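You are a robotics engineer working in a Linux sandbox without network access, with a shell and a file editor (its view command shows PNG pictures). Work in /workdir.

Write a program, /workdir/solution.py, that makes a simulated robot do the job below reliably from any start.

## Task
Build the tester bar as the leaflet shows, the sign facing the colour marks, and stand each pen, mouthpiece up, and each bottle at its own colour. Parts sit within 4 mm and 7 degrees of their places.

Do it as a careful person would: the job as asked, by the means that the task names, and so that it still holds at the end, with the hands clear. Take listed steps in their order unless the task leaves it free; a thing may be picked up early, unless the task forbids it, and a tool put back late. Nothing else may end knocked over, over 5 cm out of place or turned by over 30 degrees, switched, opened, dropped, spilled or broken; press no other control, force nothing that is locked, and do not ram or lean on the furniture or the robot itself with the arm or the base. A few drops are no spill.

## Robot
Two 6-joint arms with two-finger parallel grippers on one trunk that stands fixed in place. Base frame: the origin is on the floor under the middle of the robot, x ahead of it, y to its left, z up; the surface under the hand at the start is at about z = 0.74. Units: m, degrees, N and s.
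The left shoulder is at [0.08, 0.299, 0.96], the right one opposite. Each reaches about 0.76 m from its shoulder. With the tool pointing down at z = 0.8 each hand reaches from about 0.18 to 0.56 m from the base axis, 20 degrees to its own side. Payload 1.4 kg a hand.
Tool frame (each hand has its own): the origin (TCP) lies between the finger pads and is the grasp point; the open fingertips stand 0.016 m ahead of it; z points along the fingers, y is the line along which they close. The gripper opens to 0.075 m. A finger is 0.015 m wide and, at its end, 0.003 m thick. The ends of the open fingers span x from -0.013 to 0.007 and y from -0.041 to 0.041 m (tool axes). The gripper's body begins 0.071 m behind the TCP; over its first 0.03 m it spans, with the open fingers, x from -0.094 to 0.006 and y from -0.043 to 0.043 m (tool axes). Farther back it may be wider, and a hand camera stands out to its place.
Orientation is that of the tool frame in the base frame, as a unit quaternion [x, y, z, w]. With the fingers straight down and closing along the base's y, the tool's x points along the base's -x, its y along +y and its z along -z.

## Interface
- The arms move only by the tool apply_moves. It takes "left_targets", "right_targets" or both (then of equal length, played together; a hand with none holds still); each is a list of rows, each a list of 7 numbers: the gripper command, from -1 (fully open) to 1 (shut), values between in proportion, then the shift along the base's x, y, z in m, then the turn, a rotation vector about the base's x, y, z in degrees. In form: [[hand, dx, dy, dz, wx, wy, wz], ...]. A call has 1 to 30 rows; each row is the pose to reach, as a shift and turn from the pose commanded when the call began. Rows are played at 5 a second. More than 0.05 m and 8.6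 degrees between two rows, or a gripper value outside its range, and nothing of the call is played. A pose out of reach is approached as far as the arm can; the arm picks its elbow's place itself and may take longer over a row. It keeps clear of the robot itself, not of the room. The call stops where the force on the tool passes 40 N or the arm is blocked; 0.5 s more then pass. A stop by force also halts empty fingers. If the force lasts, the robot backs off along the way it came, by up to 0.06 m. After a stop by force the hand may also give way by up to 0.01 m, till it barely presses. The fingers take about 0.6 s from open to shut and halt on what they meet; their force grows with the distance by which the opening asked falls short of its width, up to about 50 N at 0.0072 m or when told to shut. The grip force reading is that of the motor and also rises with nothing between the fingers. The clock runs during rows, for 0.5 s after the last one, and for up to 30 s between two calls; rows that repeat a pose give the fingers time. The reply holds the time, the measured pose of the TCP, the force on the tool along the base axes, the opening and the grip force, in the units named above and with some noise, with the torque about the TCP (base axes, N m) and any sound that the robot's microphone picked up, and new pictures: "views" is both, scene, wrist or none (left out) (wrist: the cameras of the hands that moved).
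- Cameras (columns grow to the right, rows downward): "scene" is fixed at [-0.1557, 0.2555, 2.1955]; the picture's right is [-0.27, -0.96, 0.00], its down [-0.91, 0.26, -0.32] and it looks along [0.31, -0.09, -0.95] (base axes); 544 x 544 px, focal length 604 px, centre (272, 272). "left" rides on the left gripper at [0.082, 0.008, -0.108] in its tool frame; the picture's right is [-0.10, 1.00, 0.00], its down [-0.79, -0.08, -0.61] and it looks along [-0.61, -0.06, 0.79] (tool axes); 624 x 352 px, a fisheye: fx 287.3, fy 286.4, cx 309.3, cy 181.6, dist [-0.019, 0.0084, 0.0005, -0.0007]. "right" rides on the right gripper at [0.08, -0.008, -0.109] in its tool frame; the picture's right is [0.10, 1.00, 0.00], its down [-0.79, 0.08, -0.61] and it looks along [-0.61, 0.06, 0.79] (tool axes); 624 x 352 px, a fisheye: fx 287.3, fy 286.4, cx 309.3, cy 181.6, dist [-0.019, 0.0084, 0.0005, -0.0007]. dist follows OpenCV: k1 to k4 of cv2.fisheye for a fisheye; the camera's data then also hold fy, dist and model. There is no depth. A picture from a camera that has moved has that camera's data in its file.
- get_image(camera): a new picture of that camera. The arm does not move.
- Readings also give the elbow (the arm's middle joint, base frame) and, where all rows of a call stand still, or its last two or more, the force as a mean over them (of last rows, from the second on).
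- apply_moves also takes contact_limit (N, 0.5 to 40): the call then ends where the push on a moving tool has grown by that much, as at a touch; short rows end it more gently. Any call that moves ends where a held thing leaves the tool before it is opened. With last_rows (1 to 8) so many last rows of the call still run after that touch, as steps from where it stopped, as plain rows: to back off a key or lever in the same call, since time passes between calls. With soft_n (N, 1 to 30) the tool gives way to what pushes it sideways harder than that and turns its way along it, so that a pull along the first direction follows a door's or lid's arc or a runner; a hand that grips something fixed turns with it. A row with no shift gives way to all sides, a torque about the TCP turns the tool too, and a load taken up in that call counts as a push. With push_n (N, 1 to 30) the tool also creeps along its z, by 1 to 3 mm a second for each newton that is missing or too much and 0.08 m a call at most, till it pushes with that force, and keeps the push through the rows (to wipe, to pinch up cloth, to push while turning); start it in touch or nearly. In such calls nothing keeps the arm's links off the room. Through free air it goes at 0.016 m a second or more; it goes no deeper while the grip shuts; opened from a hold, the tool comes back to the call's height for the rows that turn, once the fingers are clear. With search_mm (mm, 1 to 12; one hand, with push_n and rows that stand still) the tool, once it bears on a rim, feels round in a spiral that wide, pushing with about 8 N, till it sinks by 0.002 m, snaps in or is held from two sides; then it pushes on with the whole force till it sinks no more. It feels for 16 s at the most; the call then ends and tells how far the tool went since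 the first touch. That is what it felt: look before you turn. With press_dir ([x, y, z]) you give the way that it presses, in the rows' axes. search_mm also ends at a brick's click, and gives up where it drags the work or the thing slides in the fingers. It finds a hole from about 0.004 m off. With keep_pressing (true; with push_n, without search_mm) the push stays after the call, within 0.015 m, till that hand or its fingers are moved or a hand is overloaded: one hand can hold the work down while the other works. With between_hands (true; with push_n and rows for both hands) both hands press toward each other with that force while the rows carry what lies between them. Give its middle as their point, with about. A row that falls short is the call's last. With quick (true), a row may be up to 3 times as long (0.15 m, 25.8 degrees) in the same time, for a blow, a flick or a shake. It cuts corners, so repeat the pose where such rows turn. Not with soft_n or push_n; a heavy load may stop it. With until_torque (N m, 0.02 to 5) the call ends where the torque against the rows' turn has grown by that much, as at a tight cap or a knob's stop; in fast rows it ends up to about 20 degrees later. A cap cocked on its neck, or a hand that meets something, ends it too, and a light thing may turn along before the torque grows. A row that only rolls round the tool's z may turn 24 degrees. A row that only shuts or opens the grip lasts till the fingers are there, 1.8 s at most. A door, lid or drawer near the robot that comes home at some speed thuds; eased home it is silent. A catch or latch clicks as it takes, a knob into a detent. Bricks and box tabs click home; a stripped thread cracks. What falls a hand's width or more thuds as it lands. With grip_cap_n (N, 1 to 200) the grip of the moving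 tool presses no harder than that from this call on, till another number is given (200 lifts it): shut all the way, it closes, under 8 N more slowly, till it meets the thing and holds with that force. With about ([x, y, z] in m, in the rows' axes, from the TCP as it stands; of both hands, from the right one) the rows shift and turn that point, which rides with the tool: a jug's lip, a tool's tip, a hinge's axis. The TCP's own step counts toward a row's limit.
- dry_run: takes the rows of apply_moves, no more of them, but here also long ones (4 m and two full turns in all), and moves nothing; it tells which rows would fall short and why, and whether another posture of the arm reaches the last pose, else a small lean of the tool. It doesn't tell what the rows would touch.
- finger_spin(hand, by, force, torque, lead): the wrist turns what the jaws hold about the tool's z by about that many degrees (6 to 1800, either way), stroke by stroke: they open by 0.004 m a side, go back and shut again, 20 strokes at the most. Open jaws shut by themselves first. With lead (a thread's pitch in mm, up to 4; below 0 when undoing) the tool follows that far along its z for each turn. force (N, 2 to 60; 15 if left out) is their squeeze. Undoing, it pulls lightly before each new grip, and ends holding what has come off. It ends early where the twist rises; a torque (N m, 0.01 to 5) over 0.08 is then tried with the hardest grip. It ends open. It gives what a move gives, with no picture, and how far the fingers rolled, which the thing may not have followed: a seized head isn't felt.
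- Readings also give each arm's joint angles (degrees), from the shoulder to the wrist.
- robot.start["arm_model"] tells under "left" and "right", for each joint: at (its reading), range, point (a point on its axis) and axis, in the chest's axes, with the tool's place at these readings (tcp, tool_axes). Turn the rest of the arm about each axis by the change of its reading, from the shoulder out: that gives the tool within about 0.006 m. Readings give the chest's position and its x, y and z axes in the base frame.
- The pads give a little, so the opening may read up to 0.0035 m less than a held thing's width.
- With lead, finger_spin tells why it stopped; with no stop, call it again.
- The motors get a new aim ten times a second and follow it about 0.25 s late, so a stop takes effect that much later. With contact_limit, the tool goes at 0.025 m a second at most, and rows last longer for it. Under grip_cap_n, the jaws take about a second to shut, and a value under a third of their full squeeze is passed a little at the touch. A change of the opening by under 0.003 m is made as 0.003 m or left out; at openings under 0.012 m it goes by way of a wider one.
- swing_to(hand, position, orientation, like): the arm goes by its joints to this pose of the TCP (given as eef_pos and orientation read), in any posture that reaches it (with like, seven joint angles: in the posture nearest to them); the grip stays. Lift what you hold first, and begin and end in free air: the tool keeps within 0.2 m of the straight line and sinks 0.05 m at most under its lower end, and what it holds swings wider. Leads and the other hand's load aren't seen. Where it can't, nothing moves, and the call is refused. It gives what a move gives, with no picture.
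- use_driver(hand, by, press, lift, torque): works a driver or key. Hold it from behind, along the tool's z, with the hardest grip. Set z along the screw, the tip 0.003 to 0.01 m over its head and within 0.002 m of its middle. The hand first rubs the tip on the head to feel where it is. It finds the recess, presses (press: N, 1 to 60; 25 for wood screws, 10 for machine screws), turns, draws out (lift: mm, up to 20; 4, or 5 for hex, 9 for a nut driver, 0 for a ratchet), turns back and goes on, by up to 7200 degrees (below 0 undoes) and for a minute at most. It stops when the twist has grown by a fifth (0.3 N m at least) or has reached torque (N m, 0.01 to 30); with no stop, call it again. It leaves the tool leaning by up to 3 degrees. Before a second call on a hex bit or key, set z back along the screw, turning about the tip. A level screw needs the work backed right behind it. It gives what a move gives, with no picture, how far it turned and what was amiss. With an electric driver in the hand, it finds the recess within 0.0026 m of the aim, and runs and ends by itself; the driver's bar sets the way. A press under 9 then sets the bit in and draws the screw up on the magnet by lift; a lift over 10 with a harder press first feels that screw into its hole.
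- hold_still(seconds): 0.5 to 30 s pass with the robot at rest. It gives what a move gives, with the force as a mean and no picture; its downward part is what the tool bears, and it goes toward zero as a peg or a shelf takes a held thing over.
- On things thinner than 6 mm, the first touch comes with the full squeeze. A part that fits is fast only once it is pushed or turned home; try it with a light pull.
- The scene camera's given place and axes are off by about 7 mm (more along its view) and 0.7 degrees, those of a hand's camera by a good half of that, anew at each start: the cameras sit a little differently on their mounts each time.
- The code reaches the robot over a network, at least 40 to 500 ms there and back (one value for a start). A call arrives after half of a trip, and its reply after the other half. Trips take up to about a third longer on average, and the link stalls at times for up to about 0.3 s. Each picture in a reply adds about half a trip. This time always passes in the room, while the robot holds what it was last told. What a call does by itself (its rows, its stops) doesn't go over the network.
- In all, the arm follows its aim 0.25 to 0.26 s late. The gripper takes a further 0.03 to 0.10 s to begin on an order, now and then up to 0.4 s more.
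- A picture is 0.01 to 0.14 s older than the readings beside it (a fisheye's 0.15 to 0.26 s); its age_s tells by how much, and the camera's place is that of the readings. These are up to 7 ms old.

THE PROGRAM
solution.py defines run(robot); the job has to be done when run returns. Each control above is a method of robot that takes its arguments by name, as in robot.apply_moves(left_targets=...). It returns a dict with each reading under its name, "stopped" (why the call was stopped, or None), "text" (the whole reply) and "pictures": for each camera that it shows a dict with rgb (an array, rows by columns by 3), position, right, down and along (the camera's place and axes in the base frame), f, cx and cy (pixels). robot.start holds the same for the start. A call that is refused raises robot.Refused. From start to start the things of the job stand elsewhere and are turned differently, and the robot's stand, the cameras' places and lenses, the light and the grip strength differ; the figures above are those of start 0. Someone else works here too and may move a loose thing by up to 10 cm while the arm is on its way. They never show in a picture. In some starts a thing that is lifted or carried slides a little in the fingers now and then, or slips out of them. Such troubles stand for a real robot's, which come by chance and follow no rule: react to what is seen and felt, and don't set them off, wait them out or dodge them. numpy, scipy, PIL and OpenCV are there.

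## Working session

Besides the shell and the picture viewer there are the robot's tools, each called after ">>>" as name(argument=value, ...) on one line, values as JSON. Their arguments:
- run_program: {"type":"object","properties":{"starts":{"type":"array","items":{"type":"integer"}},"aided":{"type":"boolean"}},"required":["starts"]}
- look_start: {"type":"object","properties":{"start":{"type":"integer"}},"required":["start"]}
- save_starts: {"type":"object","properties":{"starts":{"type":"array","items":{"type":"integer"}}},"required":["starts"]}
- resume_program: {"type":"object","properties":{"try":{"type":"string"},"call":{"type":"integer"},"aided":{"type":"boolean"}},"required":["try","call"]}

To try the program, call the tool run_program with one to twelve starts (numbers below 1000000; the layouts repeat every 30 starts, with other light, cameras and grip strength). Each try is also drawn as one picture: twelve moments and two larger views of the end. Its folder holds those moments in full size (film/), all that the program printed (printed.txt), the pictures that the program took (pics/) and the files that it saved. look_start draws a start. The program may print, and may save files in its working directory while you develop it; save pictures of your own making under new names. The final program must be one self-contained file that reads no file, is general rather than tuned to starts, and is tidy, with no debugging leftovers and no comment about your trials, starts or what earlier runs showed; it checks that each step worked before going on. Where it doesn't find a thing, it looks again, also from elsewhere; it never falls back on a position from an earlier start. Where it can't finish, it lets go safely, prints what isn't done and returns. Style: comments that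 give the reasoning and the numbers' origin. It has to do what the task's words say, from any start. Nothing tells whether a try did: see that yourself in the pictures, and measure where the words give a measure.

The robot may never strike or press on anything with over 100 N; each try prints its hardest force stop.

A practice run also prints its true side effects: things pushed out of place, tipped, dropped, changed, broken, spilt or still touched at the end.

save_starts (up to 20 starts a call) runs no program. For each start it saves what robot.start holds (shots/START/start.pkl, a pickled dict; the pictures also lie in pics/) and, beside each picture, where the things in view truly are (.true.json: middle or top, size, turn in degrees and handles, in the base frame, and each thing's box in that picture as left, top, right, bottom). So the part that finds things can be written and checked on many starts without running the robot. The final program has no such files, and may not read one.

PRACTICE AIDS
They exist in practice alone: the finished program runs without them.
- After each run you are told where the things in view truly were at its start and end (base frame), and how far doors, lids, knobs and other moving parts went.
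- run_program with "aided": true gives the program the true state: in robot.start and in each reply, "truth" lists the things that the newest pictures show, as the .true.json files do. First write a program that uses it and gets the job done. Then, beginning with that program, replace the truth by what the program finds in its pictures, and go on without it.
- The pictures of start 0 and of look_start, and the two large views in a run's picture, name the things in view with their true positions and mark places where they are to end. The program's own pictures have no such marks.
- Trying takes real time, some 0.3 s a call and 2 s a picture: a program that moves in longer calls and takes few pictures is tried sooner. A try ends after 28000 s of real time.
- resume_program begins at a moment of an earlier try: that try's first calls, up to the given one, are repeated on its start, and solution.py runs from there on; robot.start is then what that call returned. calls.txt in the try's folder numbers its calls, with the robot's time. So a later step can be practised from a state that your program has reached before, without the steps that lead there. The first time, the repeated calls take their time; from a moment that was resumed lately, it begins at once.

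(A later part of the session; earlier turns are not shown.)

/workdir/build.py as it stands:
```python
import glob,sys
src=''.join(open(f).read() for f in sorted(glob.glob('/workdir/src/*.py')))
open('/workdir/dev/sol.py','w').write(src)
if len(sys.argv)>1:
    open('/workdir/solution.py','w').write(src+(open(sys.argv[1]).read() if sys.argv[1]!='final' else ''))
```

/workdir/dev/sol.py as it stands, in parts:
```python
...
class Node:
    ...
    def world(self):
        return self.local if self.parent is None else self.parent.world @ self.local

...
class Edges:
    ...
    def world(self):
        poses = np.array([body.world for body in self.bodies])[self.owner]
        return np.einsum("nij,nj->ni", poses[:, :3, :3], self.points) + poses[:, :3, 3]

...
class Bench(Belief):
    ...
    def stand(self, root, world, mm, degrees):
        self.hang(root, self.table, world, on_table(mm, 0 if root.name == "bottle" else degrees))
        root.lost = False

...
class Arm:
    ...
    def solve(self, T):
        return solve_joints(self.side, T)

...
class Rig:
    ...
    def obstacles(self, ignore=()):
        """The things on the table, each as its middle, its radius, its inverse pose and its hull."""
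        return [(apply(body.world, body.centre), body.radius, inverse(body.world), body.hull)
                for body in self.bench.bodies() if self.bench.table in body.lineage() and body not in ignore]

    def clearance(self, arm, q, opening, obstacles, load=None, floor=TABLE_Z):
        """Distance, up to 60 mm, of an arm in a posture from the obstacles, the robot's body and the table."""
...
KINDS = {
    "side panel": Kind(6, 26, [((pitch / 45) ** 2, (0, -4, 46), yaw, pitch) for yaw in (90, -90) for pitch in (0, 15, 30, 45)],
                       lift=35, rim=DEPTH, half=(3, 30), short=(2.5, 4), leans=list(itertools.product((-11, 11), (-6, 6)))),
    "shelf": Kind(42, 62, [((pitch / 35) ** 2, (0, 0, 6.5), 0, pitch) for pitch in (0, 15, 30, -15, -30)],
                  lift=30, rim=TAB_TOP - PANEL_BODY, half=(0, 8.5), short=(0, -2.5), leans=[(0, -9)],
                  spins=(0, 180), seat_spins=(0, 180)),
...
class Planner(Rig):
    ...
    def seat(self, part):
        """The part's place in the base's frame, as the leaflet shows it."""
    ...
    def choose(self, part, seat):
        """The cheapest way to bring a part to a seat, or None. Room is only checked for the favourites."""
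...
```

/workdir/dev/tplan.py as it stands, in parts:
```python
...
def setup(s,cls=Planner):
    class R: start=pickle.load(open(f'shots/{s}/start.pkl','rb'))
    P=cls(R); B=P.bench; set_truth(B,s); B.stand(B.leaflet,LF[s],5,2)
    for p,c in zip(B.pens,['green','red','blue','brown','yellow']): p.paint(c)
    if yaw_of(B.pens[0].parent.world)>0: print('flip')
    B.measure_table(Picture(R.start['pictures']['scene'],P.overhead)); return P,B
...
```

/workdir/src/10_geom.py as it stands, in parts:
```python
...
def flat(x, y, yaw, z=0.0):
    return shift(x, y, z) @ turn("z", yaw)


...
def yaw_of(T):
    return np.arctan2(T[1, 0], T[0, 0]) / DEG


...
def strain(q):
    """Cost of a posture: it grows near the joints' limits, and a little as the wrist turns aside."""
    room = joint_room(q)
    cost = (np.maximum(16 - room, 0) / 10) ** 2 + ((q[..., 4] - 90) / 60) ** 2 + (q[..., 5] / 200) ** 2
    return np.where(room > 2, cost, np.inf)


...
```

```bash
cd /workdir && cat src/35_bench.py src/40_arm.py src/45_rig.py
```

```text
# ---------------------------------------------------------------- the things on the table

MATCH = 0.45  # a thing's template scores 0.55 or more on the thing, and below 0.4 on the rest of the room


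def on_table(mm, degrees):
    """Uncertainty of a thing that stands on the table."""
    return spread((mm, mm, 0.1), (0.03, 0.03, degrees))


class Bench(Belief):
    """The job's things. Those that stand on the table are roots; the parts hang on their stands."""

    def __init__(self):
        super().__init__()
        # The scene camera's error (7 mm, and 0.7 degrees over 1.4 m) shifts all that it sees alike.
        # So the camera and the things hang on one frame, and a closer look at one corrects them all.
        self.table = self.add(Node("table", None, shift(0.4, 0.1, TABLE_Z)), spread((20, 20, 0.5), (0, 0, 1)))
        self.roots = []
        self.leaflet = self.root("leaflet", leaflet_shape())
        self.base = self.root("base", base_shape(), BASE_HEIGHT)
        # The stands' holes are 12 mm deep or more and leave the parts a play of some 2 degrees.
        stand = self.root("panel block", block_shape(120, 76, 18))
        self.panels = [self.part("side panel", stand, (x, 0, 6), panel_shape(), spread((0.5, 0.5, 0.1), (0.2, 1.2, 0.3)))
                       for x in (-30, 30)]
        stand = self.root("shelf rest", rest_shape())
        self.shelf = self.part("shelf", stand, (0, 0, 14), shelf_shape(), on_table(1.5, 1))
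        stand = self.root("sign block", block_shape(120, 50, 18))
        self.sign = self.part("sign", stand, (0, 0, 6), sign_shape(), spread((1, 0.5, 0.1), (2, 0.1, 0.3)))
        stand = self.root("pen block", block_shape(220, 48, 27))
        self.pens = [self.part("pen", stand, (45 * k, 0, 6), pen_shape(), spread((0.5, 0.5, 0.1), (1, 1, 0)))
                     for k in range(-2, 3)]
        self.bottles = [self.root("bottle", bottle_shape(colour)) for colour in COLOURS.values()]
        for bottle, name in zip(self.bottles, COLOURS):
            bottle.colour = name

    def root(self, name, solids, height=0.0):
        node = self.add(Node(name, self.table, turn("z", -90) @ shift(z=height * MM), solids), on_table(0, 0))
        node.lost = True
        self.roots.append(node)
        return node

    def part(self, name, stand, place, solids, sigma):
        return self.add(Node(name, stand, shift(*np.array(place) * MM), solids), sigma)

    def stand(self, root, world, mm, degrees):
        self.hang(root, self.table, world, on_table(mm, 0 if root.name == "bottle" else degrees))
        root.lost = False

    def sweep(self, picture, middle, reach, turned):
        """Search a picture for the lost things, the large ones first, as they hide false matches.

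        The stands are sought facing the robot, or turned by up to so many degrees."""
        for root in self.roots:
            if root.lost and root not in self.bottles:
                most = 180 if root is self.base else turned
                score, world = self.search(picture, root, middle, reach, np.arange(-most, most + 1, 12) - 90)[0]
                DEBUG(root.name, round(float(score), 2), end='; ')
                if score > MATCH:
                    self.stand(root, world, 5, 2.5)
        # Brown and red are alike, so the colours go to the places in the way that suits all best.
        lost = [bottle for bottle in self.bottles if bottle.lost]
        places, scores = [], np.zeros((len(lost), 4 * len(lost)))
        for k, bottle in enumerate(lost):
            for score, world in self.search(picture, bottle, middle, reach, [0], 4):
                same = [apart(world, place)[0] < BOTTLE_RADIUS * MM for place in places] + [True]
                places += [world] * (same.index(True) == len(places))
                scores[k, same.index(True)] = max(scores[k, same.index(True)], score)
        for k, place in zip(*linear_sum_assignment(-scores)):
            DEBUG(lost[k].colour, round(float(scores[k, place]), 2), end='; ')
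            if scores[k, place] > MATCH:
                self.stand(lost[k], places[place], 5, 0)

    def measure_table(self, picture):
        """Take the table's extent as the hull of the things on it and of the even colour round them."""
        feet = np.vstack([apply(root.world, root.corners) for root in self.roots if not root.lost])
        grid = np.stack(np.meshgrid(np.arange(0.1, 0.62, 0.01), np.arange(-0.6, 0.8, 0.01), [TABLE_Z]), -1)[:, :, 0]
        self.edges = ConvexHull(feet[:, :2]).equations
        among, seen = self.over_table(grid[..., :2]) > 0, tones(sample(picture.smooth, picture.pixels(grid)))
        alike = (np.abs(seen - np.median(seen[among], 0)) < (0.4, 0.07, 0.07)).all(-1)
        _, patches = cv2.connectedComponents(cv2.morphologyEx(alike.astype(np.uint8), cv2.MORPH_OPEN, np.ones((3, 3))))
        top = np.isin(patches, patches[among]) & (patches > 0)
        self.edges = ConvexHull(np.vstack([feet, grid[top]])[:, :2]).equations

    def over_table(self, points):
        """How far points lie inside the table's edge."""
        return -(points @ self.edges[:, :2].T + self.edges[:, 2]).max(-1)


# ---------------------------------------------------------------- one arm

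# Both were measured: the first by pressing on the table, the second in steps of 0.1 degrees.
STIFFNESS = np.array([80, 80, 80, 10, 10, 10]) * DEG  # N m per degree
FRICTION = np.array([0.15, 0.72, 0.5, 0.35, 0.25, 0.27])  # degrees by which a moving joint trails its aim
OFFSET, PLAY = 1.5 * DEG, 0.15 * DEG  # of each joint against its reading: lasting, and from posture to posture
FULL_OPENING = 0.075

# Spheres round the links: the joint's index, the middle in its frame, the radius.
LINKS = ([(1, (0, 0, z), 0.05) for z in (0.09, 0.18, 0.264)]
         + [(2, (x, 0, 0.06), 0.045) for x in (0.0, 0.06, 0.12, 0.18, 0.245)]
         + [(3, (x, 0, z), 0.038) for x, z in ((0, -0.04), (0.07, -0.074))]
         + [(6, (x, 0, z), 0.018) for x, z in ((0.01, -0.115), (0.035, -0.115), (0.06, -0.115), (0.082, -0.113))])
PALM_SKIN, FINGER_SKIN = skin(palm_shape(), 14), skin(finger_shape(1), 7)


class Arm:
    """Moves one arm to true poses, in spite of the offsets, sag and friction of its joints."""

    def __init__(self, rig, side):
        self.rig, self.side, bench, start = rig, side, rig.bench, rig.robot.start
        self.joints = bench.add(Joints(side), np.repeat([OFFSET, PLAY], 6))
        self.palm = bench.add(Node("palm", self.joints, solids=palm_shape()))
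        self.fingers = {sign: bench.add(Node("finger", self.palm, solids=finger_shape(sign))) for sign in (-1, 1)}
        self.held = None
        self.read(start)
        mount = inverse(self.tool) @ camera_pose(start["pictures"][side])
        self.camera = bench.add(Node("camera", self.joints, mount), spread(4, 0.5))
        self.aim, self.grip = self.joints.readings, FULL_OPENING
        self.sag = np.zeros(6)

    @property
    def tool(self):
        return self.joints.world

    @property
    def load(self):
        """Points on the held part, in the tool's frame."""
        return self.held and apply(self.held.local, self.held.skin)

    def read(self, reply):
        # The angles come rounded to 0.1 degrees; the tool's position tells some of the lost digits.
        q = np.delete(reply[self.side + "_joint angles"], 2)
        position = forward(self.side, q)[:3, 3]
        J = tool_jacobian(self.side, q, position)[:3] * DEG
        q += J.T @ np.linalg.solve(J @ J.T + (0.1 * MM / 0.03) ** 2 * np.eye(3), reply[self.side + "_eef_pos"] - position)
        keep = np.exp(-np.abs(q - self.joints.readings) / 6)  # the play is another after some degrees
        self.rig.bench.fade(self.joints.slots[6:], keep, PLAY)
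        self.joints.errors = self.joints.errors * np.r_[np.ones(6), keep]
        self.joints.read(q)
        self.width = reply[self.side + "_grip_width"]
        for sign, finger in self.fingers.items():
            finger.local = shift(y=sign * self.width / 2)

    def solve(self, T):
        return solve_joints(self.side, T)

    def spheres(self, q, opening, load=None):
        """Middles and radii that cover the arm in a posture, with the points of a load."""
        frames = link_frames(self.side, q)
        finger = FINGER_SKIN + [0, opening / 2, 0]
        points = np.vstack([PALM_SKIN, finger, finger * [1, -1, 1]] + ([] if load is None else [load]))
        return (np.vstack([[apply(frames[k], middle) for k, middle, _ in LINKS], apply(frames[6], points)]),
                np.r_[[radius for _, _, radius in LINKS], np.zeros(len(points))])

    def send(self, aims, pace=1.0, rest=1, **options):
        """Play a line of joint aims."""
        poses = []
        for a, b in zip([self.aim, *aims], aims):
            # At full pace a row is half as long as the longest allowed.
            distance, angle = apart(forward(self.side, a), forward(self.side, b))
            rows = int(max(distance / 0.025, angle / 5, np.abs(b - a).max() / 5) / pace) + 1
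            poses += [a + (b - a) * (k + 1) / rows for k in range(rows)]
        poses += [poses[-1]] * rest
        for chunk in np.array_split(poses, (len(poses) + 29) // 30):
            origin = forward(self.side, self.aim)
            rows = [[1 - 2 * self.grip / FULL_OPENING, *(T[:3, 3] - origin[:3, 3]), *rotation_vector(T @ inverse(origin)) / DEG]
                    for T in (forward(self.side, q) for q in chunk)]
            reply = self.rig.call("apply_moves", **{self.side + "_targets": np.array(rows).tolist()}, **options)
            self.aim = chunk[-1]
            if reply["stopped"]:
                self.aim = self.joints.readings  # the robot has dropped the rest of its command
                raise Trouble(f"the {self.side} arm stopped: {reply['stopped']}")

    def follow(self, postures, pace=1.0):
        """Go through true postures in free air. Each joint's aim leads by its sag and its friction."""
        aims, aim, at = [], self.aim, self.joints.readings
        for posture in postures:
            wanted = posture - self.joints.offsets
            moves = np.abs(wanted - at) > 0.05
            aim = np.where(moves, wanted + self.sag + np.sign(wanted - at) * FRICTION, aim)
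            at = np.where(moves, wanted, at)
            aims.append(aim)
        self.send(aims, pace)
        self.sag += 0.35 * np.clip(at - self.joints.readings, -0.8, 0.8)  # a part only, as joints stick and slip

    def line(self, T, pace=0.4):
        """Take the tool straight to a pose."""
        distance, angle = apart(self.tool, T)
        steps = int(max(distance / 0.012, angle / 4)) + 1
        postures = self.solve(np.array([blend(self.tool, T, (k + 1) / steps) for k in range(steps)]))
        if joint_room(postures[-1]) < -4:
            raise Trouble("a pose is out of reach")
        self.follow(postures, pace)

    def settle(self, T, point=(0, 0, 0), tolerance=1.5 * MM):
        """Go to a pose and bring one point of the tool as near to its place as the sticking joints allow."""
        self.line(T)
        for _ in range(5):
            here = apply(self.tool, point)
            miss = apply(T, point) - here
            if np.linalg.norm(miss) < tolerance:
                break
            q = self.solve(T)
            if apart(self.tool, T)[1] < 0.8:  # the three stiff joints make the smaller jumps
                q = self.joints.angles
                J = tool_jacobian(self.side, q, here)[:3] * DEG * [1, 1, 1, 0.4, 0.2, 0]
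                q = q + J.T @ np.linalg.solve(J @ J.T, miss) * [1, 1, 1, 0.4, 0.2, 0]
            self.follow([q])

    def press(self, steps, point, pace=0.25):
        """Go through pairs of a tool pose and a force that a point of the tool is to exert there.

        The wrist is eight times softer than the arm, so each joint's aim leads by its own share."""
        aims, last = [], self.joints.angles
        for T, force in steps:
            q = self.solve(T)
            lead = tool_jacobian(self.side, q, apply(T, point))[:3].T @ force / STIFFNESS
            aims.append(q - self.joints.offsets + self.sag + lead + FRICTION * np.tanh((q - last + lead / 2) / 0.2))
            last = q
        self.send(aims, pace)

    def relax(self):
        """Stop pressing on whatever the hand touches."""
        self.send([self.joints.readings + self.sag])

        self.grip = opening
        self.send([self.aim], rest=0)


# ---------------------------------------------------------------- the robot as a whole

BODY = [box((-400, 160), span(0, 470), (600, 895), DARK), box((-400, 60), span(0, 90), (600, 1800), DARK)]  # plate, mast
ROOMY = 25 * MM  # clearance on the way: twice what the arm strays from its line
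SURE = 0.72  # with so many of its edges shown, a thing is not sought elsewhere
GAZE = 23  # the camera sees best just past the fingertips, on a line that leans so far from the tool's z


class Rig:
    """Both arms, their cameras and what they have seen."""

    def __init__(self, robot):
        self.robot, self.bench = robot, Bench()
        self.arms = [Arm(self, side) for side in SIDES]
        self.hands = [body for arm in self.arms for body in self.bench.family(arm.palm)]
        table = self.bench.table
        self.overhead = Node("camera", table, inverse(table.world) @ camera_pose(robot.start["pictures"]["scene"]))

    def call(self, name, **arguments):
        reply = getattr(self.robot, name)(**arguments)
        for arm in self.arms:
            arm.read(reply)
        return reply

    def other(self, arm):
        return self.arms[1 - self.arms.index(arm)]

    # ------------------------------------------------------------ room to move

    def obstacles(self, ignore=()):
        """The things on the table, each as its middle, its radius, its inverse pose and its hull."""
        return [(apply(body.world, body.centre), body.radius, inverse(body.world), body.hull)
                for body in self.bench.bodies() if self.bench.table in body.lineage() and body not in ignore]

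    def clearance(self, arm, q, opening, obstacles, load=None, floor=TABLE_Z):
        """Distance, up to 60 mm, of an arm in a posture from the obstacles, the robot's body and the table."""
        points, radii = arm.spheres(q, opening, load)
        least = min([0.06, (points[:, 2] - radii).min() - floor]
                    + [(solid.distance(points[1:]) - radii[1:]).min() - 8 * MM for solid in BODY])
        for centre, radius, view, hull in obstacles:
            near = np.sum((points - centre) ** 2, 1) < (radius + least + radii) ** 2
            if near.any():
                least = min(least, (hull.distance(apply(view, points[near])) - radii[near]).min())
        return least

    def gap(self, arm, q, other_q):
        """Distance between one arm in a posture and the other arm in its own."""
        (a, ra), (b, rb) = (one.spheres(posture, one.grip, one.load) for one, posture in ((arm, q), (self.other(arm), other_q)))
        some_a, some_b = ((r > 0) | (np.arange(len(r)) % 8 == 0) for r in (ra, rb))
        return (cdist(a[some_a], b[some_b]) - ra[some_a, None] - rb[some_b]).min() - 12 * MM

    def route(self, arm, goal):
        """The first of ever higher ways to a posture that is roomy, else the roomiest: (clearance, postures)."""
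        def raised(q, height, radius):
            T = forward(arm.side, q)
            out = np.r_[T[:2, 3] - shoulder(arm.side)[:2], 0]
            T[:3, 3] += [0, 0, max(height - T[2, 3], 0)] - out * max(1 - radius / np.linalg.norm(out), 0)
            return np.clip(arm.solve(T), JOINT_MIN + 4, JOINT_MAX - 4)

        def room(q):
            return min(self.clearance(arm, q, arm.grip, obstacles, arm.load), self.gap(arm, q, other))

        start, obstacles, other = arm.joints.angles, self.obstacles(), self.other(arm).joints.angles
        ends, ways = [(forward(arm.side, q)[:3, 3], room(q)) for q in (start, goal)], []
        for lift in (None, (0.88, 0.6), (0.93, 0.55), (0.98, 0.5), (0.98, 0.4), (1.03, 0.42), (1.08, 0.35), (1.05, 0.27)):
            way = [start, goal] if lift is None else [start, raised(start, *lift), raised(goal, *lift), goal]
            spare = 1.0
            for a, b in zip(way, way[1:]):
                for q in np.linspace(a, b, int(np.abs((b - a) * [1, 1, 1, 0.6, 0.6, 0.3]).sum() / 3.5) + 2)[1:]:
                    # Near its ends a way cannot have much more room than the ends have.
                    here = forward(arm.side, q)[:3, 3]
                    need = min([ROOMY] + [0.8 * end - 2 * MM + 0.15 * np.linalg.norm(here - at) for at, end in ends])
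                    spare = min(spare, room(q) - need)
            ways.append((spare, way[1:]))
            if spare >= 0:
                break
        return max(ways, key=lambda way: way[0])

    def travel(self, arm, goal):
        """Go to a posture on a clear way; the other arm makes room if it has to."""
        spare, way = self.route(arm, goal)
        other = self.other(arm)
        if (spare < 0 or self.gap(arm, goal, other.joints.angles) < ROOMY) and not other.held:
            self.park(other)
            spare, way = self.route(arm, goal)
        if spare < -0.5 * ROOMY:
            raise Trouble(f"the {arm.side} arm finds no clear way")
        arm.follow(way)

    def park(self, arm, outward=15):
        """Draw an arm in, above all things, and turn it outward."""
        yaw = SIDES[arm.side] * outward
        goal = arm.solve(hand(apply(flat(*shoulder(arm.side)[:2], yaw), (0.24, 0, 1.02)), yaw, 10))
        if np.abs(goal - arm.joints.angles).max() > 5:
            arm.follow(self.route(arm, goal)[1])

    def viewpoints(self, arm, target, distance, toward=None, busy=()):
        """Postures from which the hand's camera sees a point, best first.

        Best is at that distance and along that heading. The other arm may be in any busy posture."""
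        own, options = heading(arm.side, target), []
        toward = own if toward is None else toward
        for yaw, down, far in itertools.product(own + np.arange(-75, 76, 15), (25, 38, 50, 65), (1, 1.2, 1.5, 2)):
            T = hand((0, 0, 0), yaw, 90 - down - GAZE)
            eye = apply(flat(*target[:2], yaw, target[2]) @ turn("y", down), (-far * distance, 0, 0))
            T[:3, 3] = eye - apply(T, arm.camera.local[:3, 3])
            q = arm.solve(T)
            options.append((strain(q) + 2.5 * (far - 1) + (wrap(yaw - toward) / 45) ** 2 + ((down - 48) / 25) ** 2, q, eye))
        obstacles = self.obstacles()
        screens = [body for body in self.bench.bodies() if arm.joints not in body.lineage()]
        for cost, q, eye in sorted(options, key=lambda option: option[0]):
            if (cost < np.inf and self.clearance(arm, q, arm.grip, obstacles, arm.load) > 1.5 * ROOMY
                    and all(self.gap(arm, q, posture) > 1.5 * ROOMY for posture in busy)
                    and cast(screens, eye, unit(target - eye)[None])[0][0] > np.linalg.norm(target - eye) - 0.05):
                yield q

    # ------------------------------------------------------------ seeing

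    def picture(self, arm=None):
        """A new picture of a hand's camera or, with no arm, of the scene camera."""
        name = arm.side if arm else "scene"
        return Picture(self.robot.get_image(camera=name)["pictures"][name], arm.camera if arm else self.overhead)

    def locate(self, picture, root, slack=None, frame=None):
        """Fit a thing, with all that hangs on it, to a picture. Returns the share of its edges that it shows.

        It is tried where it is believed to be and, unless that fits well, moved within some slack."""
        bench = self.bench
        family = bench.family(root)
        best = bench.fit(picture, family)
        if best[0][None] < 0.9:
            tight = bench.covariance.copy()
            if slack is not None:
                bench.loosen(root, slack, frame)
            step = bench.align(picture, root, self.hands)
            moved = best if step is None else bench.fit(picture, family, step)
            best = moved if moved[0][None] > best[0][None] + 0.04 else best
            bench.covariance = tight
        if best[0][None] >= SHOWN:
            bench.accept(*best[1:])
        self.shares = best[0]
        return best[0][None]

    def in_view(self, picture, root):
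        """Whether a picture should show enough of a thing's edges to place it by."""
        return len(Edges(picture, self.bench.bodies(), self.bench.family(root)).owner) >= 30

    def find(self, picture, root):
        """Place a thing that stands on the table, even if someone has moved it. Returns whether that worked."""
        bench, round_ = self.bench, root.name == "bottle"
        bench.loosen(root, on_table(0.5, 0 if round_ else 0.2))
        share = self.locate(picture, root, on_table(8, 0 if round_ else 4))
        if share >= SURE:
            return True
        saved, covariance = bench.save(), bench.covariance.copy()
        yaws = yaw_of(root.world) + (np.zeros(1) if round_ else np.arange(-48, 49, 12))
        for score, world in bench.search(picture, root, root.world[:2, 3], (0.115, 0.115), yaws, 2):
            bench.stand(root, world, 5, 2.5)
            if score > MATCH and self.locate(picture, root) > max(share + 0.08, SHOWN):
                return True
            bench.restore(saved)
            bench.covariance = covariance.copy()
        return share >= SHOWN

    def look_at(self, root, arm, picture=None):
        """Place a thing with a hand's camera: from where it is and, failing that, from elsewhere."""
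        if picture and self.find(picture, root):
            return picture
        family = self.bench.family(root)
        target = np.mean([apply(body.world, body.centre) for body in family], 0)
        for turn_ in (0, 40, -40):
            for q in itertools.islice(self.viewpoints(arm, target, 0.27, heading(arm.side, target) + turn_), 1):
                self.travel(arm, q)
                picture = self.picture(arm)
                if self.find(picture, root):
                    return picture
        root.lost = True
        raise Trouble(f"the {root.name} is not where it was")
```

```bash
cd /workdir && cat src/50_plan.py dev/tplan.py dev/draw.py dev/truth.py
```

```text
# ---------------------------------------------------------------- ways to handle each kind of part

DEPTH = 12.0  # of the base's holes and slots


class Kind:
    """How a kind of part is gripped and brought to its seat. Lengths are given in mm.

    The joints stick, so the hand is only good to 1.5 mm, while the fits leave 0.3 to 0.5 mm. So a part
    comes down leaning and a little short, till its low corner dips into the hole. It is then drawn against
    the hole's wall, which centres it, as the wrist is soft, and only then set upright and pushed home."""

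    def __init__(self, width, opening, grasps, lift, rim, half, short, leans, spins=(0,), seat_spins=(0,), tips=(0,)):
        self.width, self.opening = width * MM, opening * MM
        self.rim = rim * MM  # how far above its seat the part first meets it
        self.half, self.short = np.array(half) * MM, np.array(short) * MM  # of what enters, along x and y
        self.grasps = [hand(np.array(point) * MM, yaw, pitch) for _, point, yaw, pitch in grasps]
        self.picks, self.puts = list(itertools.product(spins, tips)), list(itertools.product(seat_spins, leans))
        self.pick_costs = np.array([[grasp[0] + tip / 6 for _, tip in self.picks] for grasp in grasps])
        self.put_costs = np.array([(min(abs(spin), 180 - spin) / 20) ** 2 for spin, _ in self.puts])
        self.pick_poses = np.array([[self.pick_way(grasp, *pick, lift * MM) for pick in self.picks] for grasp in self.grasps])
        self.put_poses = np.array([[self.put_way(grasp, *put) for put in self.puts] for grasp in self.grasps])

    @staticmethod
    def pick_way(grasp, spin, tip, lift):
        """Tool poses in the part's frame: standing off, at the part, holding it, having drawn it out.

        A sign beyond the upright hand's reach is tipped toward the robot, about its block's front edge."""
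        edge = shift(0, -25 * MM, -6 * MM)
        tipped = edge @ turn("x", tip) @ inverse(edge)
        entry = pose((tipped @ grasp)[:3, :3], grasp[:3, 3])
        poses = [entry @ shift(z=-0.055), entry, tipped @ grasp, tipped @ shift(z=lift) @ grasp]
        return turn("z", spin) @ np.array(poses)

    def corner(self, lean):
        return np.r_[np.sign(lean) * self.half, 0]

    def leaning(self, lean, part, short, height):
        """The part in its seat's frame, at a part of its lean, its low corner so short and so high over the rim."""
        corner = self.corner(lean)
        place = corner + np.r_[-np.sign(lean) * self.short * short, self.rim + height]
        return shift(*place) @ turn("y", lean[0] * part) @ turn("x", -lean[1] * part) @ shift(*-corner)

    def put_way(self, grasp, spin, lean):
        """Tool poses in the seat's frame: hovering, dipping in, upright, home, withdrawn."""
        poses = [self.leaning(lean, 1, 1, 0.025) @ grasp, self.leaning(lean, 1, 0, 0) @ grasp,
                 shift(z=self.rim) @ grasp, grasp, grasp @ shift(z=-0.05)]
        return turn("z", spin) @ np.array(poses)


# A grasp is its cost, the TCP in the part's frame, and the hand's heading and pitch there. The heights
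# keep the fingertips, 17 mm on, clear of the table (shelf), the shelf (pen) and the base (panel, bottle).
ROUND = dict(spins=range(0, 360, 12), seat_spins=(0, -10, 10, -22, 22))
KINDS = {
    "side panel": Kind(6, 26, [((pitch / 45) ** 2, (0, -4, 46), yaw, pitch) for yaw in (90, -90) for pitch in (0, 15, 30, 45)],
                       lift=35, rim=DEPTH, half=(3, 30), short=(2.5, 4), leans=list(itertools.product((-11, 11), (-6, 6)))),
    "shelf": Kind(42, 62, [((pitch / 35) ** 2, (0, 0, 6.5), 0, pitch) for pitch in (0, 15, 30, -15, -30)],
                  lift=30, rim=TAB_TOP - PANEL_BODY, half=(0, 8.5), short=(0, -2.5), leans=[(0, -9)],
                  spins=(0, 180), seat_spins=(0, 180)),
    "sign": Kind(4, 26, [((pitch / 35) ** 2, (0, 0, 78), yaw, pitch) for yaw in (0, 180) for pitch in range(-45, 46, 15)],
                 lift=30, rim=PANEL_TOP - PANEL_BODY + NOTCH, half=(0, 2), short=(0, 1.5), leans=[(0, -12), (0, 12)],
                 tips=range(0, 31, 3)),
    "pen": Kind(14, 32, [(((pitch - 30) / 22) ** 2, (0, 0, 95), 90, pitch) for pitch in range(25, 66, 5)],
                lift=45, rim=PANEL_BODY + 6, half=(0, 7), short=(0, 3), leans=[(0, -12)], **ROUND),
    "bottle": Kind(14.6, 32, [(((pitch - 40) / 20) ** 2, (0, 0, 52), 90, pitch) for pitch in (35, 42, 50)],
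                   lift=30, rim=DEPTH, half=(0, 11), short=(0, 3.5), leans=[(0, -12)], **ROUND),
}

Plan = collections.namedtuple("Plan", "cost arm grasp pick put")

# The base is too wide for the fingers. They go 5 mm into two bottle holes, or into one and before the front edge.
BASE_GRIPS = [(opening * MM, hand(np.array([x, y, -5]) * MM, yaw + flip, pitch) @ shift(z=-0.016), cost + (pitch - 15) ** 2 / 900)
              for xs, y, yaw, opening, cost in (((-40, 0, 40), BOTTLE_ROW, 90, 75, 0), ((-80, -40, 0, 40, 80), -52, 0, 36, 0.5))
              for x in xs for flip in (0, 180) for pitch in (0, 18, 36)]


class Planner(Rig):
    """Chooses the arm and the grasp for each part, and where the base is to lie for all of them."""

    def seat(self, part):
        """The part's place in the base's frame, as the leaflet shows it."""
        if part.name == "side panel":
            place = (SLOT_X * (2 * self.bench.panels.index(part) - 1), SLOT_Y, -DEPTH)
        elif part.name == "shelf":
            place = (0, SLOT_Y + TAB_Y, PANEL_BODY - DEPTH)
        elif part.name == "sign":
            place = (0, SLOT_Y + FORK_Y, PANEL_BODY - DEPTH - NOTCH)
        else:
            place = (PITCH * (list(COLOURS).index(part.colour) - 2), PEN_ROW if part.name == "pen" else BOTTLE_ROW, -DEPTH)
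        return shift(*np.array(place) * MM)

    def penalty(self, arm, postures, opening, obstacles):
        """Cost of passing near things; some grasps are meant to come within 4 mm of the table."""
        least = min(self.clearance(arm, q, opening, obstacles, floor=TABLE_Z - 0.01) for q in postures)
        return np.inf if least < 2.5 * MM else max(0, 1 - least / (14 * MM)) ** 2 * 5

    def choose(self, part, seat):
        """The cheapest way to bring a part to a seat, or None. Room is only checked for the favourites."""
        kind = KINDS[part.name]
        obstacles = self.obstacles([part] + [part.parent] * (part.parent is not self.bench.base))
        postures = [np.array([arm.solve(T @ poses) for arm in self.arms])
                    for T, poses in ((part.world, kind.pick_poses), (seat, kind.put_poses))]
        costs = [strain(q).max(-1) + own for q, own in zip(postures, (kind.pick_costs, kind.put_costs))]
        checked = set()
        while True:
            total = costs[0].min(-1) + costs[1].min(-1)
            k, grasp = np.unravel_index(total.argmin(), total.shape)
            if total[k, grasp] == np.inf:
                return None
            best = [(stage, k, grasp, costs[stage][k, grasp].argmin()) for stage in (0, 1)]
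            if checked.issuperset(best):
                return Plan(total[k, grasp], self.arms[k], grasp, best[0][3], best[1][3])
            stage, *index = next(option for option in best if option not in checked)
            costs[stage][tuple(index)] += self.penalty(self.arms[k], postures[stage][tuple(index)], kind.opening, obstacles)
            checked.add((stage, *index))

    def rehearse(self, parts, base_pose, skip=()):
        """Cost of bringing these parts to the base if it lay there, and some bottles stood elsewhere."""
        base = self.bench.base
        kept = [(node, node.parent, node.local, node.lost) for node in [base, *parts, *skip]]
        base.local, total = inverse(base.parent.world) @ base_pose, 0.0
        for bottle in skip:
            bottle.lost = True
        for part in parts:
            if part not in skip and total < np.inf:
                plan = self.choose(part, base_pose @ self.seat(part))
                total += np.inf if plan is None else plan.cost
                part.parent, part.local = base, self.seat(part)
        for node, node.parent, node.local, node.lost in kept:
            pass
        return total

    def outline(self, root):
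        """Points round a thing's shadow on the table."""
        corners = np.vstack([apply(body.world, body.corners)[:, :2] for body in self.bench.family(root)])
        corners = corners[ConvexHull(corners).vertices]
        return np.vstack([np.linspace(a, b, int(np.linalg.norm(b - a) / 0.01) + 1, endpoint=False)
                          for a, b in zip(corners, np.roll(corners, -1, 0))])

    @staticmethod
    def base_gaps(poses, points):
        """Distances of points on the table from the base's outline, for each of its poses."""
        local = (points - poses[:, None, :2, 3]) @ poses[:, :2, :2]
        beyond = np.abs(local) - (0.13, 0.06)
        return np.linalg.norm(np.maximum(beyond, 0), axis=-1) + np.minimum(beyond.max(-1), 0)

    def plan_slide(self, parts):
        """The poses through which to slide the base to a good place, and the bottles that are in its way."""
        bench, now = self.bench, self.bench.base.world
        axes = [c + 0.015 * np.arange(min((low - c) // 0.015, 0), max((high - c) // 0.015, 0) + 1)
                for c, low, high in zip(now[:2, 3], (0.27, -0.08), (0.54, 0.36))] + [yaw_of(now) + np.arange(0, 360, 7.5)]
        poses = np.array([flat(*place, now[2, 3]) for place in itertools.product(*axes)])
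        start = np.abs(poses - now).sum((1, 2)).argmin()
        standing = [root for root in bench.roots if root.parent is bench.table and not root.lost and root is not bench.base]
        bottles = [root for root in standing if root.name == "bottle"]
        points = np.vstack([self.outline(root) for root in standing if root not in bottles])
        gap = np.concatenate([self.base_gaps(some, points).min(1) for some in np.array_split(poses, 60)])
        bottle_gaps = self.base_gaps(poses, np.reshape([bottle.world[:2, 3] for bottle in bottles], (-1, 2))) - BOTTLE_RADIUS * MM
        # The dragged base strays by about a centimetre. Its middle has to stay well on the table.
        free = (gap > min(6 * MM, gap[start] - MM)) & (bench.over_table(poses[:, :2, 3]) > min(0.05, bench.over_table(now[:2, 3]) - MM))
        toll = 1 + 12 * np.maximum(1 - gap / 0.02, 0) ** 2 + 2 * (bottle_gaps < 0.02).sum(1)
        grid = np.arange(len(poses)).reshape([len(axis) for axis in axes])
        links = []
        for step in itertools.product((-1, 0, 1), repeat=3):
            inner = tuple(slice(max(k, 0), n + min(k, 0)) for k, n in zip(step[:2], grid.shape))
            a, b = grid[inner].ravel(), np.roll(grid, step, (0, 1, 2))[inner].ravel()
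            links.append(np.c_[a, b, np.linalg.norm(step) * (toll[a] + toll[b]) / 2][free[a] & free[b] & (a != b)])
        a, b, length = np.vstack(links).T
        lengths, before = dijkstra(coo_matrix((length, (a.astype(int), b.astype(int))), (len(poses),) * 2),
                                   indices=start, return_predecessors=True)
        # Where it is to stay, all of its holes have to be over the table, and the marks toward the robot.
        holes = poses @ np.array([[x, y, 0, 1] for x in (-0.11, 0.11) for y in (-0.03, 0.04)]).T
        goals = np.flatnonzero((lengths < np.inf) & (poses[:, 0, 1] > 0) & (poses[:, 0, 3] < 0.5)
                               & (bench.over_table(holes[:, :2].transpose(0, 2, 1)).min(1) > 0))
        costs = 0.06 * lengths[goals] + 1.5 * (bottle_gaps[goals] < 0.035).sum(1) + 3 * np.maximum(1 - gap[goals] / 0.03, 0)
        for part in parts:
            kind, seats = KINDS[part.name], poses[goals] @ self.seat(part)
            cheapest = np.full(len(goals), np.inf)
            for arm in self.arms:
                picks = (strain(arm.solve(part.world @ kind.pick_poses)).max(-1) + kind.pick_costs).min(1)
                for grasp in np.flatnonzero(picks < picks.min() + 2):
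                    q = arm.solve(seats[:, None, None] @ kind.put_poses[grasp, :4, ::3])
                    cheapest = np.minimum(cheapest, picks[grasp] + (strain(q).max(-1) + kind.put_costs[:4]).min(1))
            goals, costs = goals[cheapest < np.inf], (costs + cheapest)[cheapest < np.inf]
        # So far only reach was weighed; the best of these places are rehearsed with all that stands around.
        tried, options = [], []
        for goal in goals[np.argsort(costs)]:
            if len(options) == 3 or len(tried) == 40:
                break
            if any(np.all(np.less(apart(poses[goal], other), (0.025, 10))) for other in tried):
                continue
            tried.append(poses[goal])
            way = [goal]
            while way[0] != start:
                way.insert(0, before[way[0]])
            blocking = [bottle for bottle, gaps in zip(bottles, bottle_gaps[way].T)
                        if len(way) > 1 and (gaps.min() < min(0.016, gaps[0] - MM) or gaps[-1] < 0.025)]
            cost = self.rehearse(parts, poses[goal], blocking) + 0.06 * lengths[goal] + 2.5 * len(blocking)
            if cost < np.inf:
                options.append((cost, poses[way], blocking))
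        if not options:
            raise Trouble("there is no place for the base from which all parts can be reached")
        return min(options, key=lambda option: option[0])[1:]

    def plan_stroke(self, way):
        """The grip that takes the base farthest along its way: the arm, the opening, the grip, the poses."""
        obstacles, options = self.obstacles([self.bench.base]), []
        for arm, (opening, grip, cost) in itertools.product(self.arms, BASE_GRIPS):
            q = arm.solve(np.r_[[way[0] @ shift(z=0.045) @ grip], way @ grip])
            good = np.cumprod((joint_room(q) > 6) & (np.abs(q[:, 4] - 90) < 40)).sum()
            if good > 2:
                options.append((good - 2 * cost - 2 * strain(q[:good]).mean(), good, arm, opening, grip, q))
        best = (-np.inf,)
        for merit, good, arm, opening, grip, q in sorted(options, key=lambda option: -option[0]):
            if merit > best[0]:
                # What stands on the base rides along, so it only counts at the first pose.
                clear = next((k for k in range(good) if self.clearance(
                    arm, q[k], opening, obstacles if k < 2 else self.obstacles(self.bench.family(self.bench.base))) < 6 * MM), good)
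                if clear > 2 and merit - good + clear > best[0]:
                    best = (merit - good + clear, arm, opening, grip, way[:clear - 1])
        if len(best) == 1:
            raise Trouble("no hand can get a hold of the base")
        return best[1:]
import sys; sys.path.insert(0,'/workdir/dev')
from draw import *
import pickle,time
LF={**pickle.load(open('dev/leaflets0.pkl','rb')),**pickle.load(open('dev/leaflets15.pkl','rb'))}
LF[6]=flat(.66,.1,-93,.74); LF[10]=flat(.62,.2,-90,.74); LF[16]=flat(.611,.358,-99,.74)
def setup(s,cls=Planner):
    class R: start=pickle.load(open(f'shots/{s}/start.pkl','rb'))
    P=cls(R); B=P.bench; set_truth(B,s); B.stand(B.leaflet,LF[s],5,2)
    for p,c in zip(B.pens,['green','red','blue','brown','yellow']): p.paint(c)
    if yaw_of(B.pens[0].parent.world)>0: print('flip')
    B.measure_table(Picture(R.start['pictures']['scene'],P.overhead)); return P,B
def plot(P,way,s):
    B=P.bench; im=np.full((330,480,3),255,'u1'); px=lambda p:np.c_[(.75-p[:,1])*400,(.9-p[:,0])*400].astype(int)
    g=np.stack(np.meshgrid(.75-np.arange(480)/400,.9-np.arange(330)/400)[::-1],-1); im[B.over_table(g)>0]=(215,235,215)
    for r in B.roots: cv2.polylines(im,[px(P.outline(r))],True,(0,0,0))
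    c=np.array([[-.13,-.06,0],[.13,-.06,0],[.13,.06,0],[-.13,.06,0]])
    for W in way[1::2]: cv2.polylines(im,[px(apply(W,c))],True,(200,170,170))
    cv2.polylines(im,[px(apply(way[-1],c))],True,(0,0,255),2); cv2.putText(im,str(s),(3,20),0,.7,(0,0,255),2); return im
if __name__=='__main__':
  ims=[]
  for s in map(int,sys.argv[1:]):
    P,B=setup(s); t=time.time(); parts=[*B.panels,B.shelf,B.sign,*B.pens,*B.bottles]
    try:
        way,block=P.plan_slide(parts); im=plot(P,way,s); g=way[-1]; n=[]; w=way; t=time.time()-t
        for b in block: b.lost=True
        while len(w)>1:
            B.stand(B.base,w[0],1,1); arm,op,grip,ww=P.plan_stroke(w); n.append(arm.side[0]+str(len(ww)-1)); w=w[len(ww)-1:]
        print(s,'%.0fs'%t,g[:2,3].round(2),round(yaw_of(g)),'steps',len(way),'block',len(block),n,'cost %.1f'%P.rehearse(parts,g,block),flush=True)
    except Trouble as e: print(s,e,flush=True); im=plot(P,[B.base.world],s)
    ims.append(im)
  cv2.imwrite('v/p%s.png'%sys.argv[1],tile(ims,4))
from sol import *
def overlay(B,pic,scale=1.5,bodies=None):
    al=B.bodies(); e=Edges(pic,al,bodies or al)
    im=cv2.resize(pic.rgb[...,::-1],None,fx=scale,fy=scale,interpolation=cv2.INTER_CUBIC)
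    if len(e.owner):
        t,f=e.measure(pic,1.5); px=pic.pixels(e.world()); ok=f&(abs(((t-px)*e.across).sum(1))<1)
        for p,k in zip(px,ok): cv2.circle(im,tuple(((p+.5)*scale-.5).round().astype(int).tolist()),0 if scale<2 else 1,(255,255,0) if k else (255,0,255),-1 if scale>=2 else 2)
    return im[::-1,::-1].copy() if pic.dist is not None else im
def tile(ims,cols):
    h=max(i.shape[0] for i in ims); w=max(i.shape[1] for i in ims)
    ims=[np.pad(i,((0,h-i.shape[0]),(0,w-i.shape[1]),(0,0))) for i in ims]
    while len(ims)%cols: ims.append(np.zeros_like(ims[0]))
    return np.vstack([np.hstack(ims[i:i+cols]) for i in range(0,len(ims),cols)])
def set_truth(B,s,err=(0,0),mm=5):
    from tscene import truth_of
    for r,t in truth_of(B,s).items():
        B.stand(r,flat(t['centre'][0]+err[0],t['centre'][1]+err[1],t['yaw'],r.world[2,3]),mm,2.5)
import json
def layout(s):
    th={}
    for c in ['scene','left','right']:
        for t in json.load(open(f'/workdir/shots/{s%30}/pics/000_{c}.true.json'))['things']:
            th[(t['name'],tuple(t['centre']))]=t
    return list(th.values())
```

```bash
cd /workdir && python3 build.py && (OMP_NUM_THREADS=1 python3 dev/tplan.py 12 13 14 15 16 17 18 19 20 > /tmp/p12.txt 2>&1 & OMP_NUM_THREADS=1 python3 dev/tplan.py 21 22 23 24 25 26 27 28 29 > /tmp/p21.txt 2>&1; wait; cat /tmp/p12.txt /tmp/p21.txt); cat dev/tscene.py | head -40
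```

```text
12 9s [0.4 0.1] -42 steps 9 block 0 ['r8'] cost 17.0
13 14s [0.3 0.2] -31 steps 12 block 0 ['l11'] cost 20.9
14 11s [0.4 0.2] -36 steps 19 block 0 ['l18'] cost 14.9
15 7s [0.4 0.1] -40 steps 18 block 0 ['l17'] cost 15.5
16 11s [0.3 0.2] -27 steps 7 block 1 ['l6'] cost 16.3
17 12s [0.4 0.1] -38 steps 20 block 0 ['l19'] cost 16.2
18 12s [0.4 0.1] -40 steps 16 block 0 ['l15'] cost 16.1
19 there is no place for the base from which all parts can be reached
20 10s [0.4 0.2] -32 steps 18 block 0 ['l17'] cost 16.1
21 8s [0.4 0.2] -38 steps 14 block 0 ['l13'] cost 24.8
22 10s [0.4 0.2] -36 steps 25 block 0 ['l24'] cost 15.2
23 11s [0.4 0.1] -33 steps 7 block 0 ['l6'] cost 14.8
24 11s [0.4 0.2] -31 steps 6 block 0 ['l5'] cost 16.2
25 9s [0.4 0.1] -39 steps 7 block 0 ['r6'] cost 14.7
26 10s [0.4 0.2] -35 steps 14 block 0 ['l13'] cost 14.6
27 6s [0.4 0.1] -35 steps 21 block 0 ['l20'] cost 18.4
28 11s [0.4 0.1] -40 steps 13 block 0 ['l12'] cost 20.5
29 12s [0.3 0.1] -30 steps 9 block 0 ['r8'] cost 15.9
import sys; sys.path.insert(0,'/workdir/dev')
from sol import *
import pickle,time
from truth import layout
np.set_printoptions(precision=1,suppress=True,linewidth=170)
BOT=dict(zip(COLOURS,['tobacco','menthol','vanilla','cherry','blueberry']))
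def truth_of(B,s):
    T=layout(s); at=lambda n:[t for t in T if t['name']==n]
    p=at('side panel'); out={B.base:at('tester bar base')[0],B.panels[0].parent:dict(centre=(np.array(p[0]['centre'])+p[1]['centre'])/2,yaw=p[0]['yaw']),B.shelf.parent:at('pen shelf')[0],B.sign.parent:at('sign')[0],B.pens[0].parent:dict(at('blue tester pen')[0])}
    out[B.pens[0].parent]['yaw']=wrap(out[B.pens[0].parent]['yaw']+180)
    for b in B.bottles: out[b]=at(BOT[b.colour]+' tester bottle')[0]
    return out
if __name__=='__main__':
  LF={}
  for s in map(int,sys.argv[1:]):
    d=pickle.load(open(f'shots/{s}/start.pkl','rb'))['pictures']['scene']; B=Bench(); t=time.time()
    pic=Picture(d,Node('scene',B.table,inverse(B.table.world)@camera_pose(d)))
    print(s,end=': '); B.sweep(pic,(.47,.13),(.32,.65),36); LF[s]=B.leaflet.world
    print('  %.0fs'%(time.time()-t),' | '.join('LOST' if r.lost else '%d %d'%tuple((r.world[:2,3]-t_['centre'][:2])*1000)+('' if r.name=='bottle' else ' %d'%wrap(yaw_of(r.world)-t_['yaw'])) for r,t_ in truth_of(B,s).items()),'leaflet',B.leaflet.world[:2,3]*1000,round(yaw_of(B.leaflet.world)),flush=True)
  pickle.dump(LF,open('dev/leaflets%s.pkl'%sys.argv[1],'wb'))
```

View /workdir/start0/pics/000_scene.png

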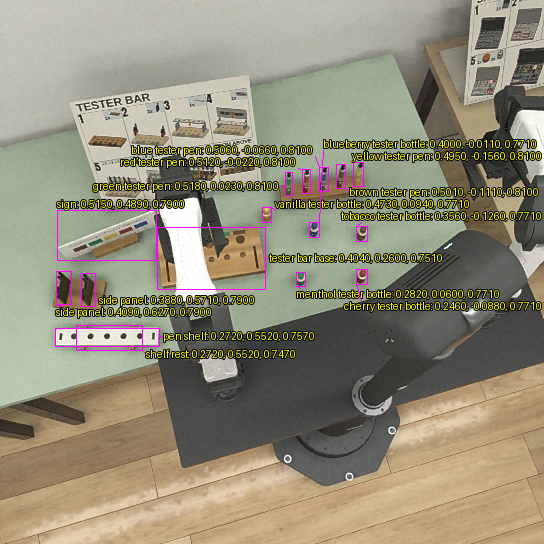

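View /workdir/v/p12.png

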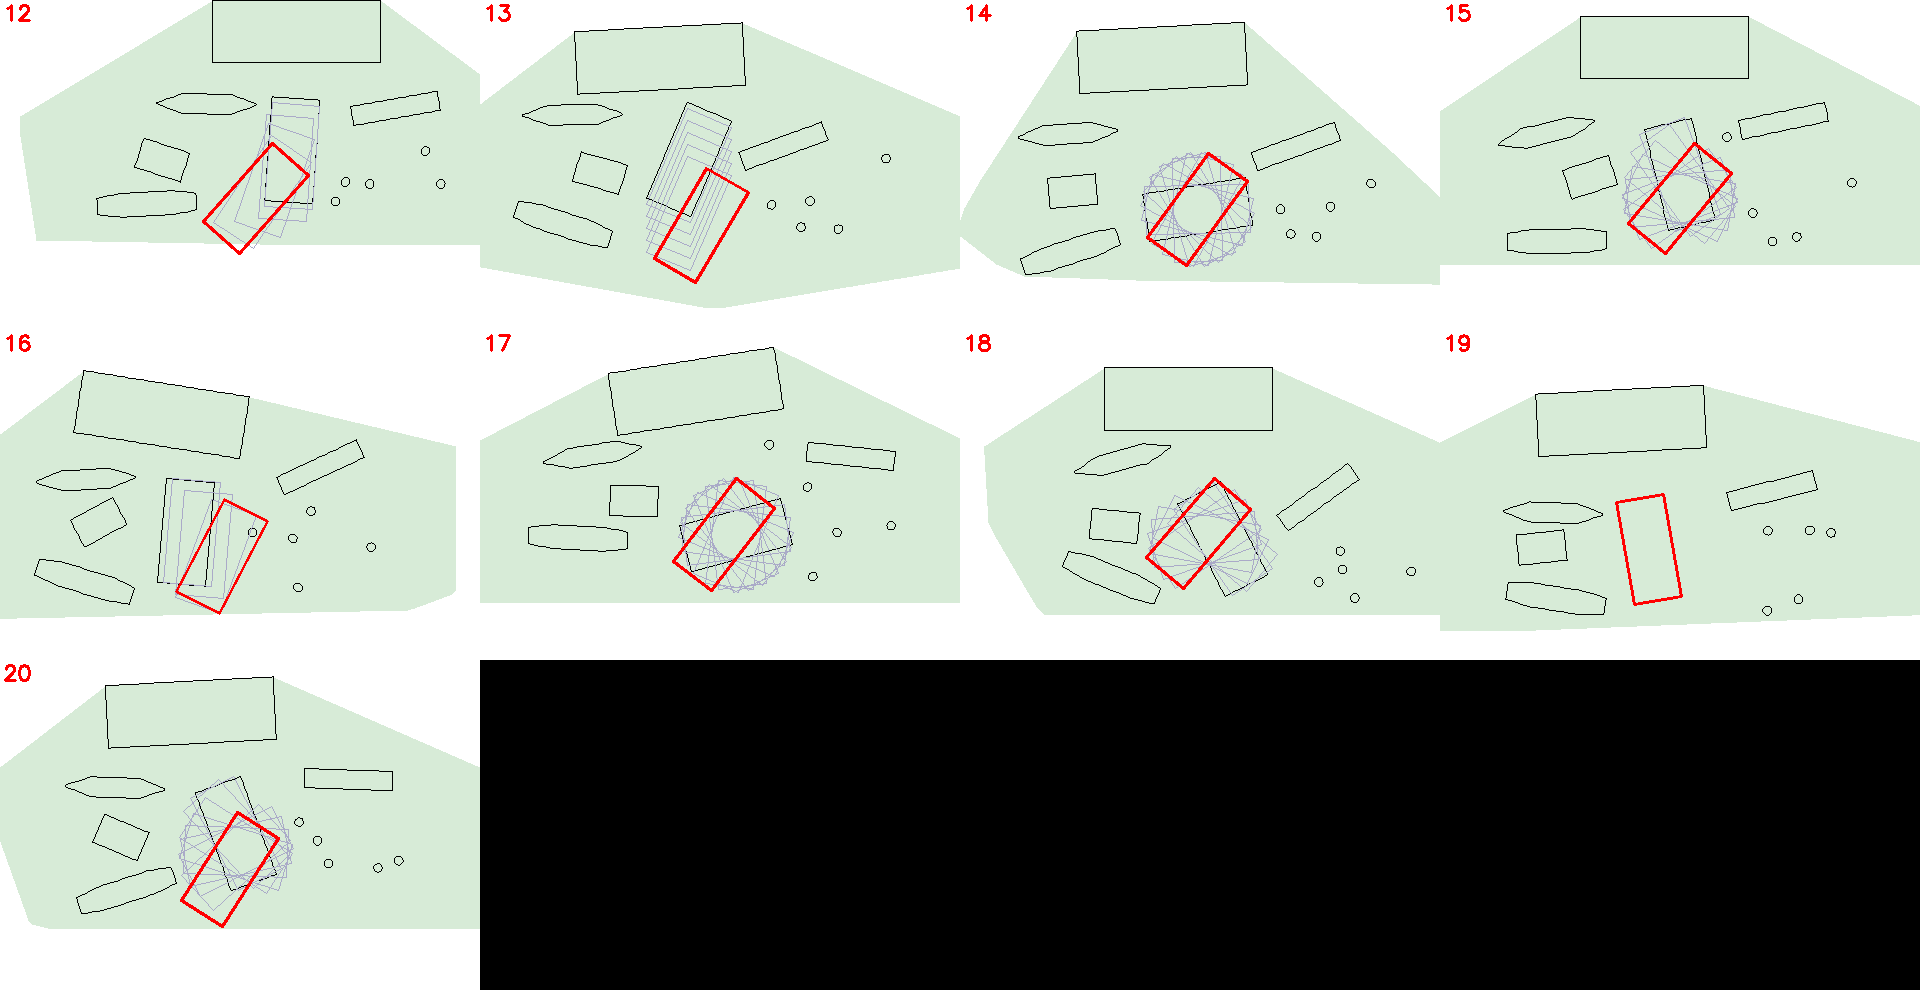

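```bash
cd /workdir && cat > dev/t19.py <<'E'
from tplan import *
np.set_printoptions(precision=3,suppress=True)
P,B=setup(19); g=flat(.36,.18,-36,B.base.world[2,3]); B.stand(B.base,g,1,1)
for p in [*B.panels,B.shelf,B.sign,*B.pens,*B.bottles]:
    pl=P.choose(p,g@P.seat(p)); print(p.name,p.world[:3,3],round(yaw_of(p.world)),pl and (round(pl.cost,1),pl.arm.side,pl.grasp,pl.pick,pl.put))
    if pl is None:
        k=KINDS[p.name]; ob=P.obstacles([p,p.parent])
        for gi in range(len(k.grasps)):
            q=P.arms[0].solve(p.world@k.pick_poses[gi,0]); print(gi,strain(q).max(),[round(P.clearance(P.arms[0],x,k.opening,ob)*1000) for x in q])
    p.parent,p.local=B.base,P.seat(p)
E
OMP_NUM_THREADS=1 python3 dev/t19.py
```

```text
side panel [0.4 0.5 0.7] -84 (np.float64(0.1), 'left', np.int64(0), np.int64(0), np.int64(3))
side panel [0.4 0.5 0.7] -84 (np.float64(0.3), 'left', np.int64(0), np.int64(0), np.int64(0))
shelf [0.2 0.5 0.8] -99 (np.float64(2.5), 'left', np.int64(3), np.int64(1), np.int64(0))
sign [0.4 0.5 0.7] -92 (np.float64(1.0), 'left', np.int64(3), np.int64(0), np.int64(0))
pen [0.5 0.  0.7] -76 (np.float64(0.8), 'right', np.int64(2), np.int64(29), np.int64(0))
pen [ 0.5 -0.   0.7] -76 (np.float64(0.7), 'right', np.int64(3), np.int64(29), np.int64(0))
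pen [ 0.5 -0.1  0.7] -76 (np.float64(1.3), 'right', np.int64(3), np.int64(29), np.int64(0))
pen [ 0.5 -0.1  0.7] -76 (np.float64(1.5), 'right', np.int64(2), np.int64(29), np.int64(0))
pen [ 0.5 -0.2  0.7] -76 (np.float64(1.1), 'right', np.int64(3), np.int64(0), np.int64(0))
bottle [ 0.4 -0.2  0.7] -16 (np.float64(2.8), 'right', np.int64(1), np.int64(25), np.int64(2))
bottle [ 0.2 -0.1  0.7] 7 (np.float64(2.6), 'right', np.int64(1), np.int64(0), np.int64(0))
bottle [ 0.4 -0.1  0.7] -87 (np.float64(1.6), 'right', np.int64(1), np.int64(3), np.int64(0))
bottle [ 0.4 -0.2  0.7] -31 (np.float64(1.6), 'right', np.int64(1), np.int64(26), np.int64(0))
bottle [ 0.2 -0.1  0.7] -151 None
0 0.012930629266174788 [-38, -52, -52, -52]
1 0.019518397977863748 [-59, -54, -54, -54]
2 0.029690679061049746 [-76, -56, -56, -56]
```

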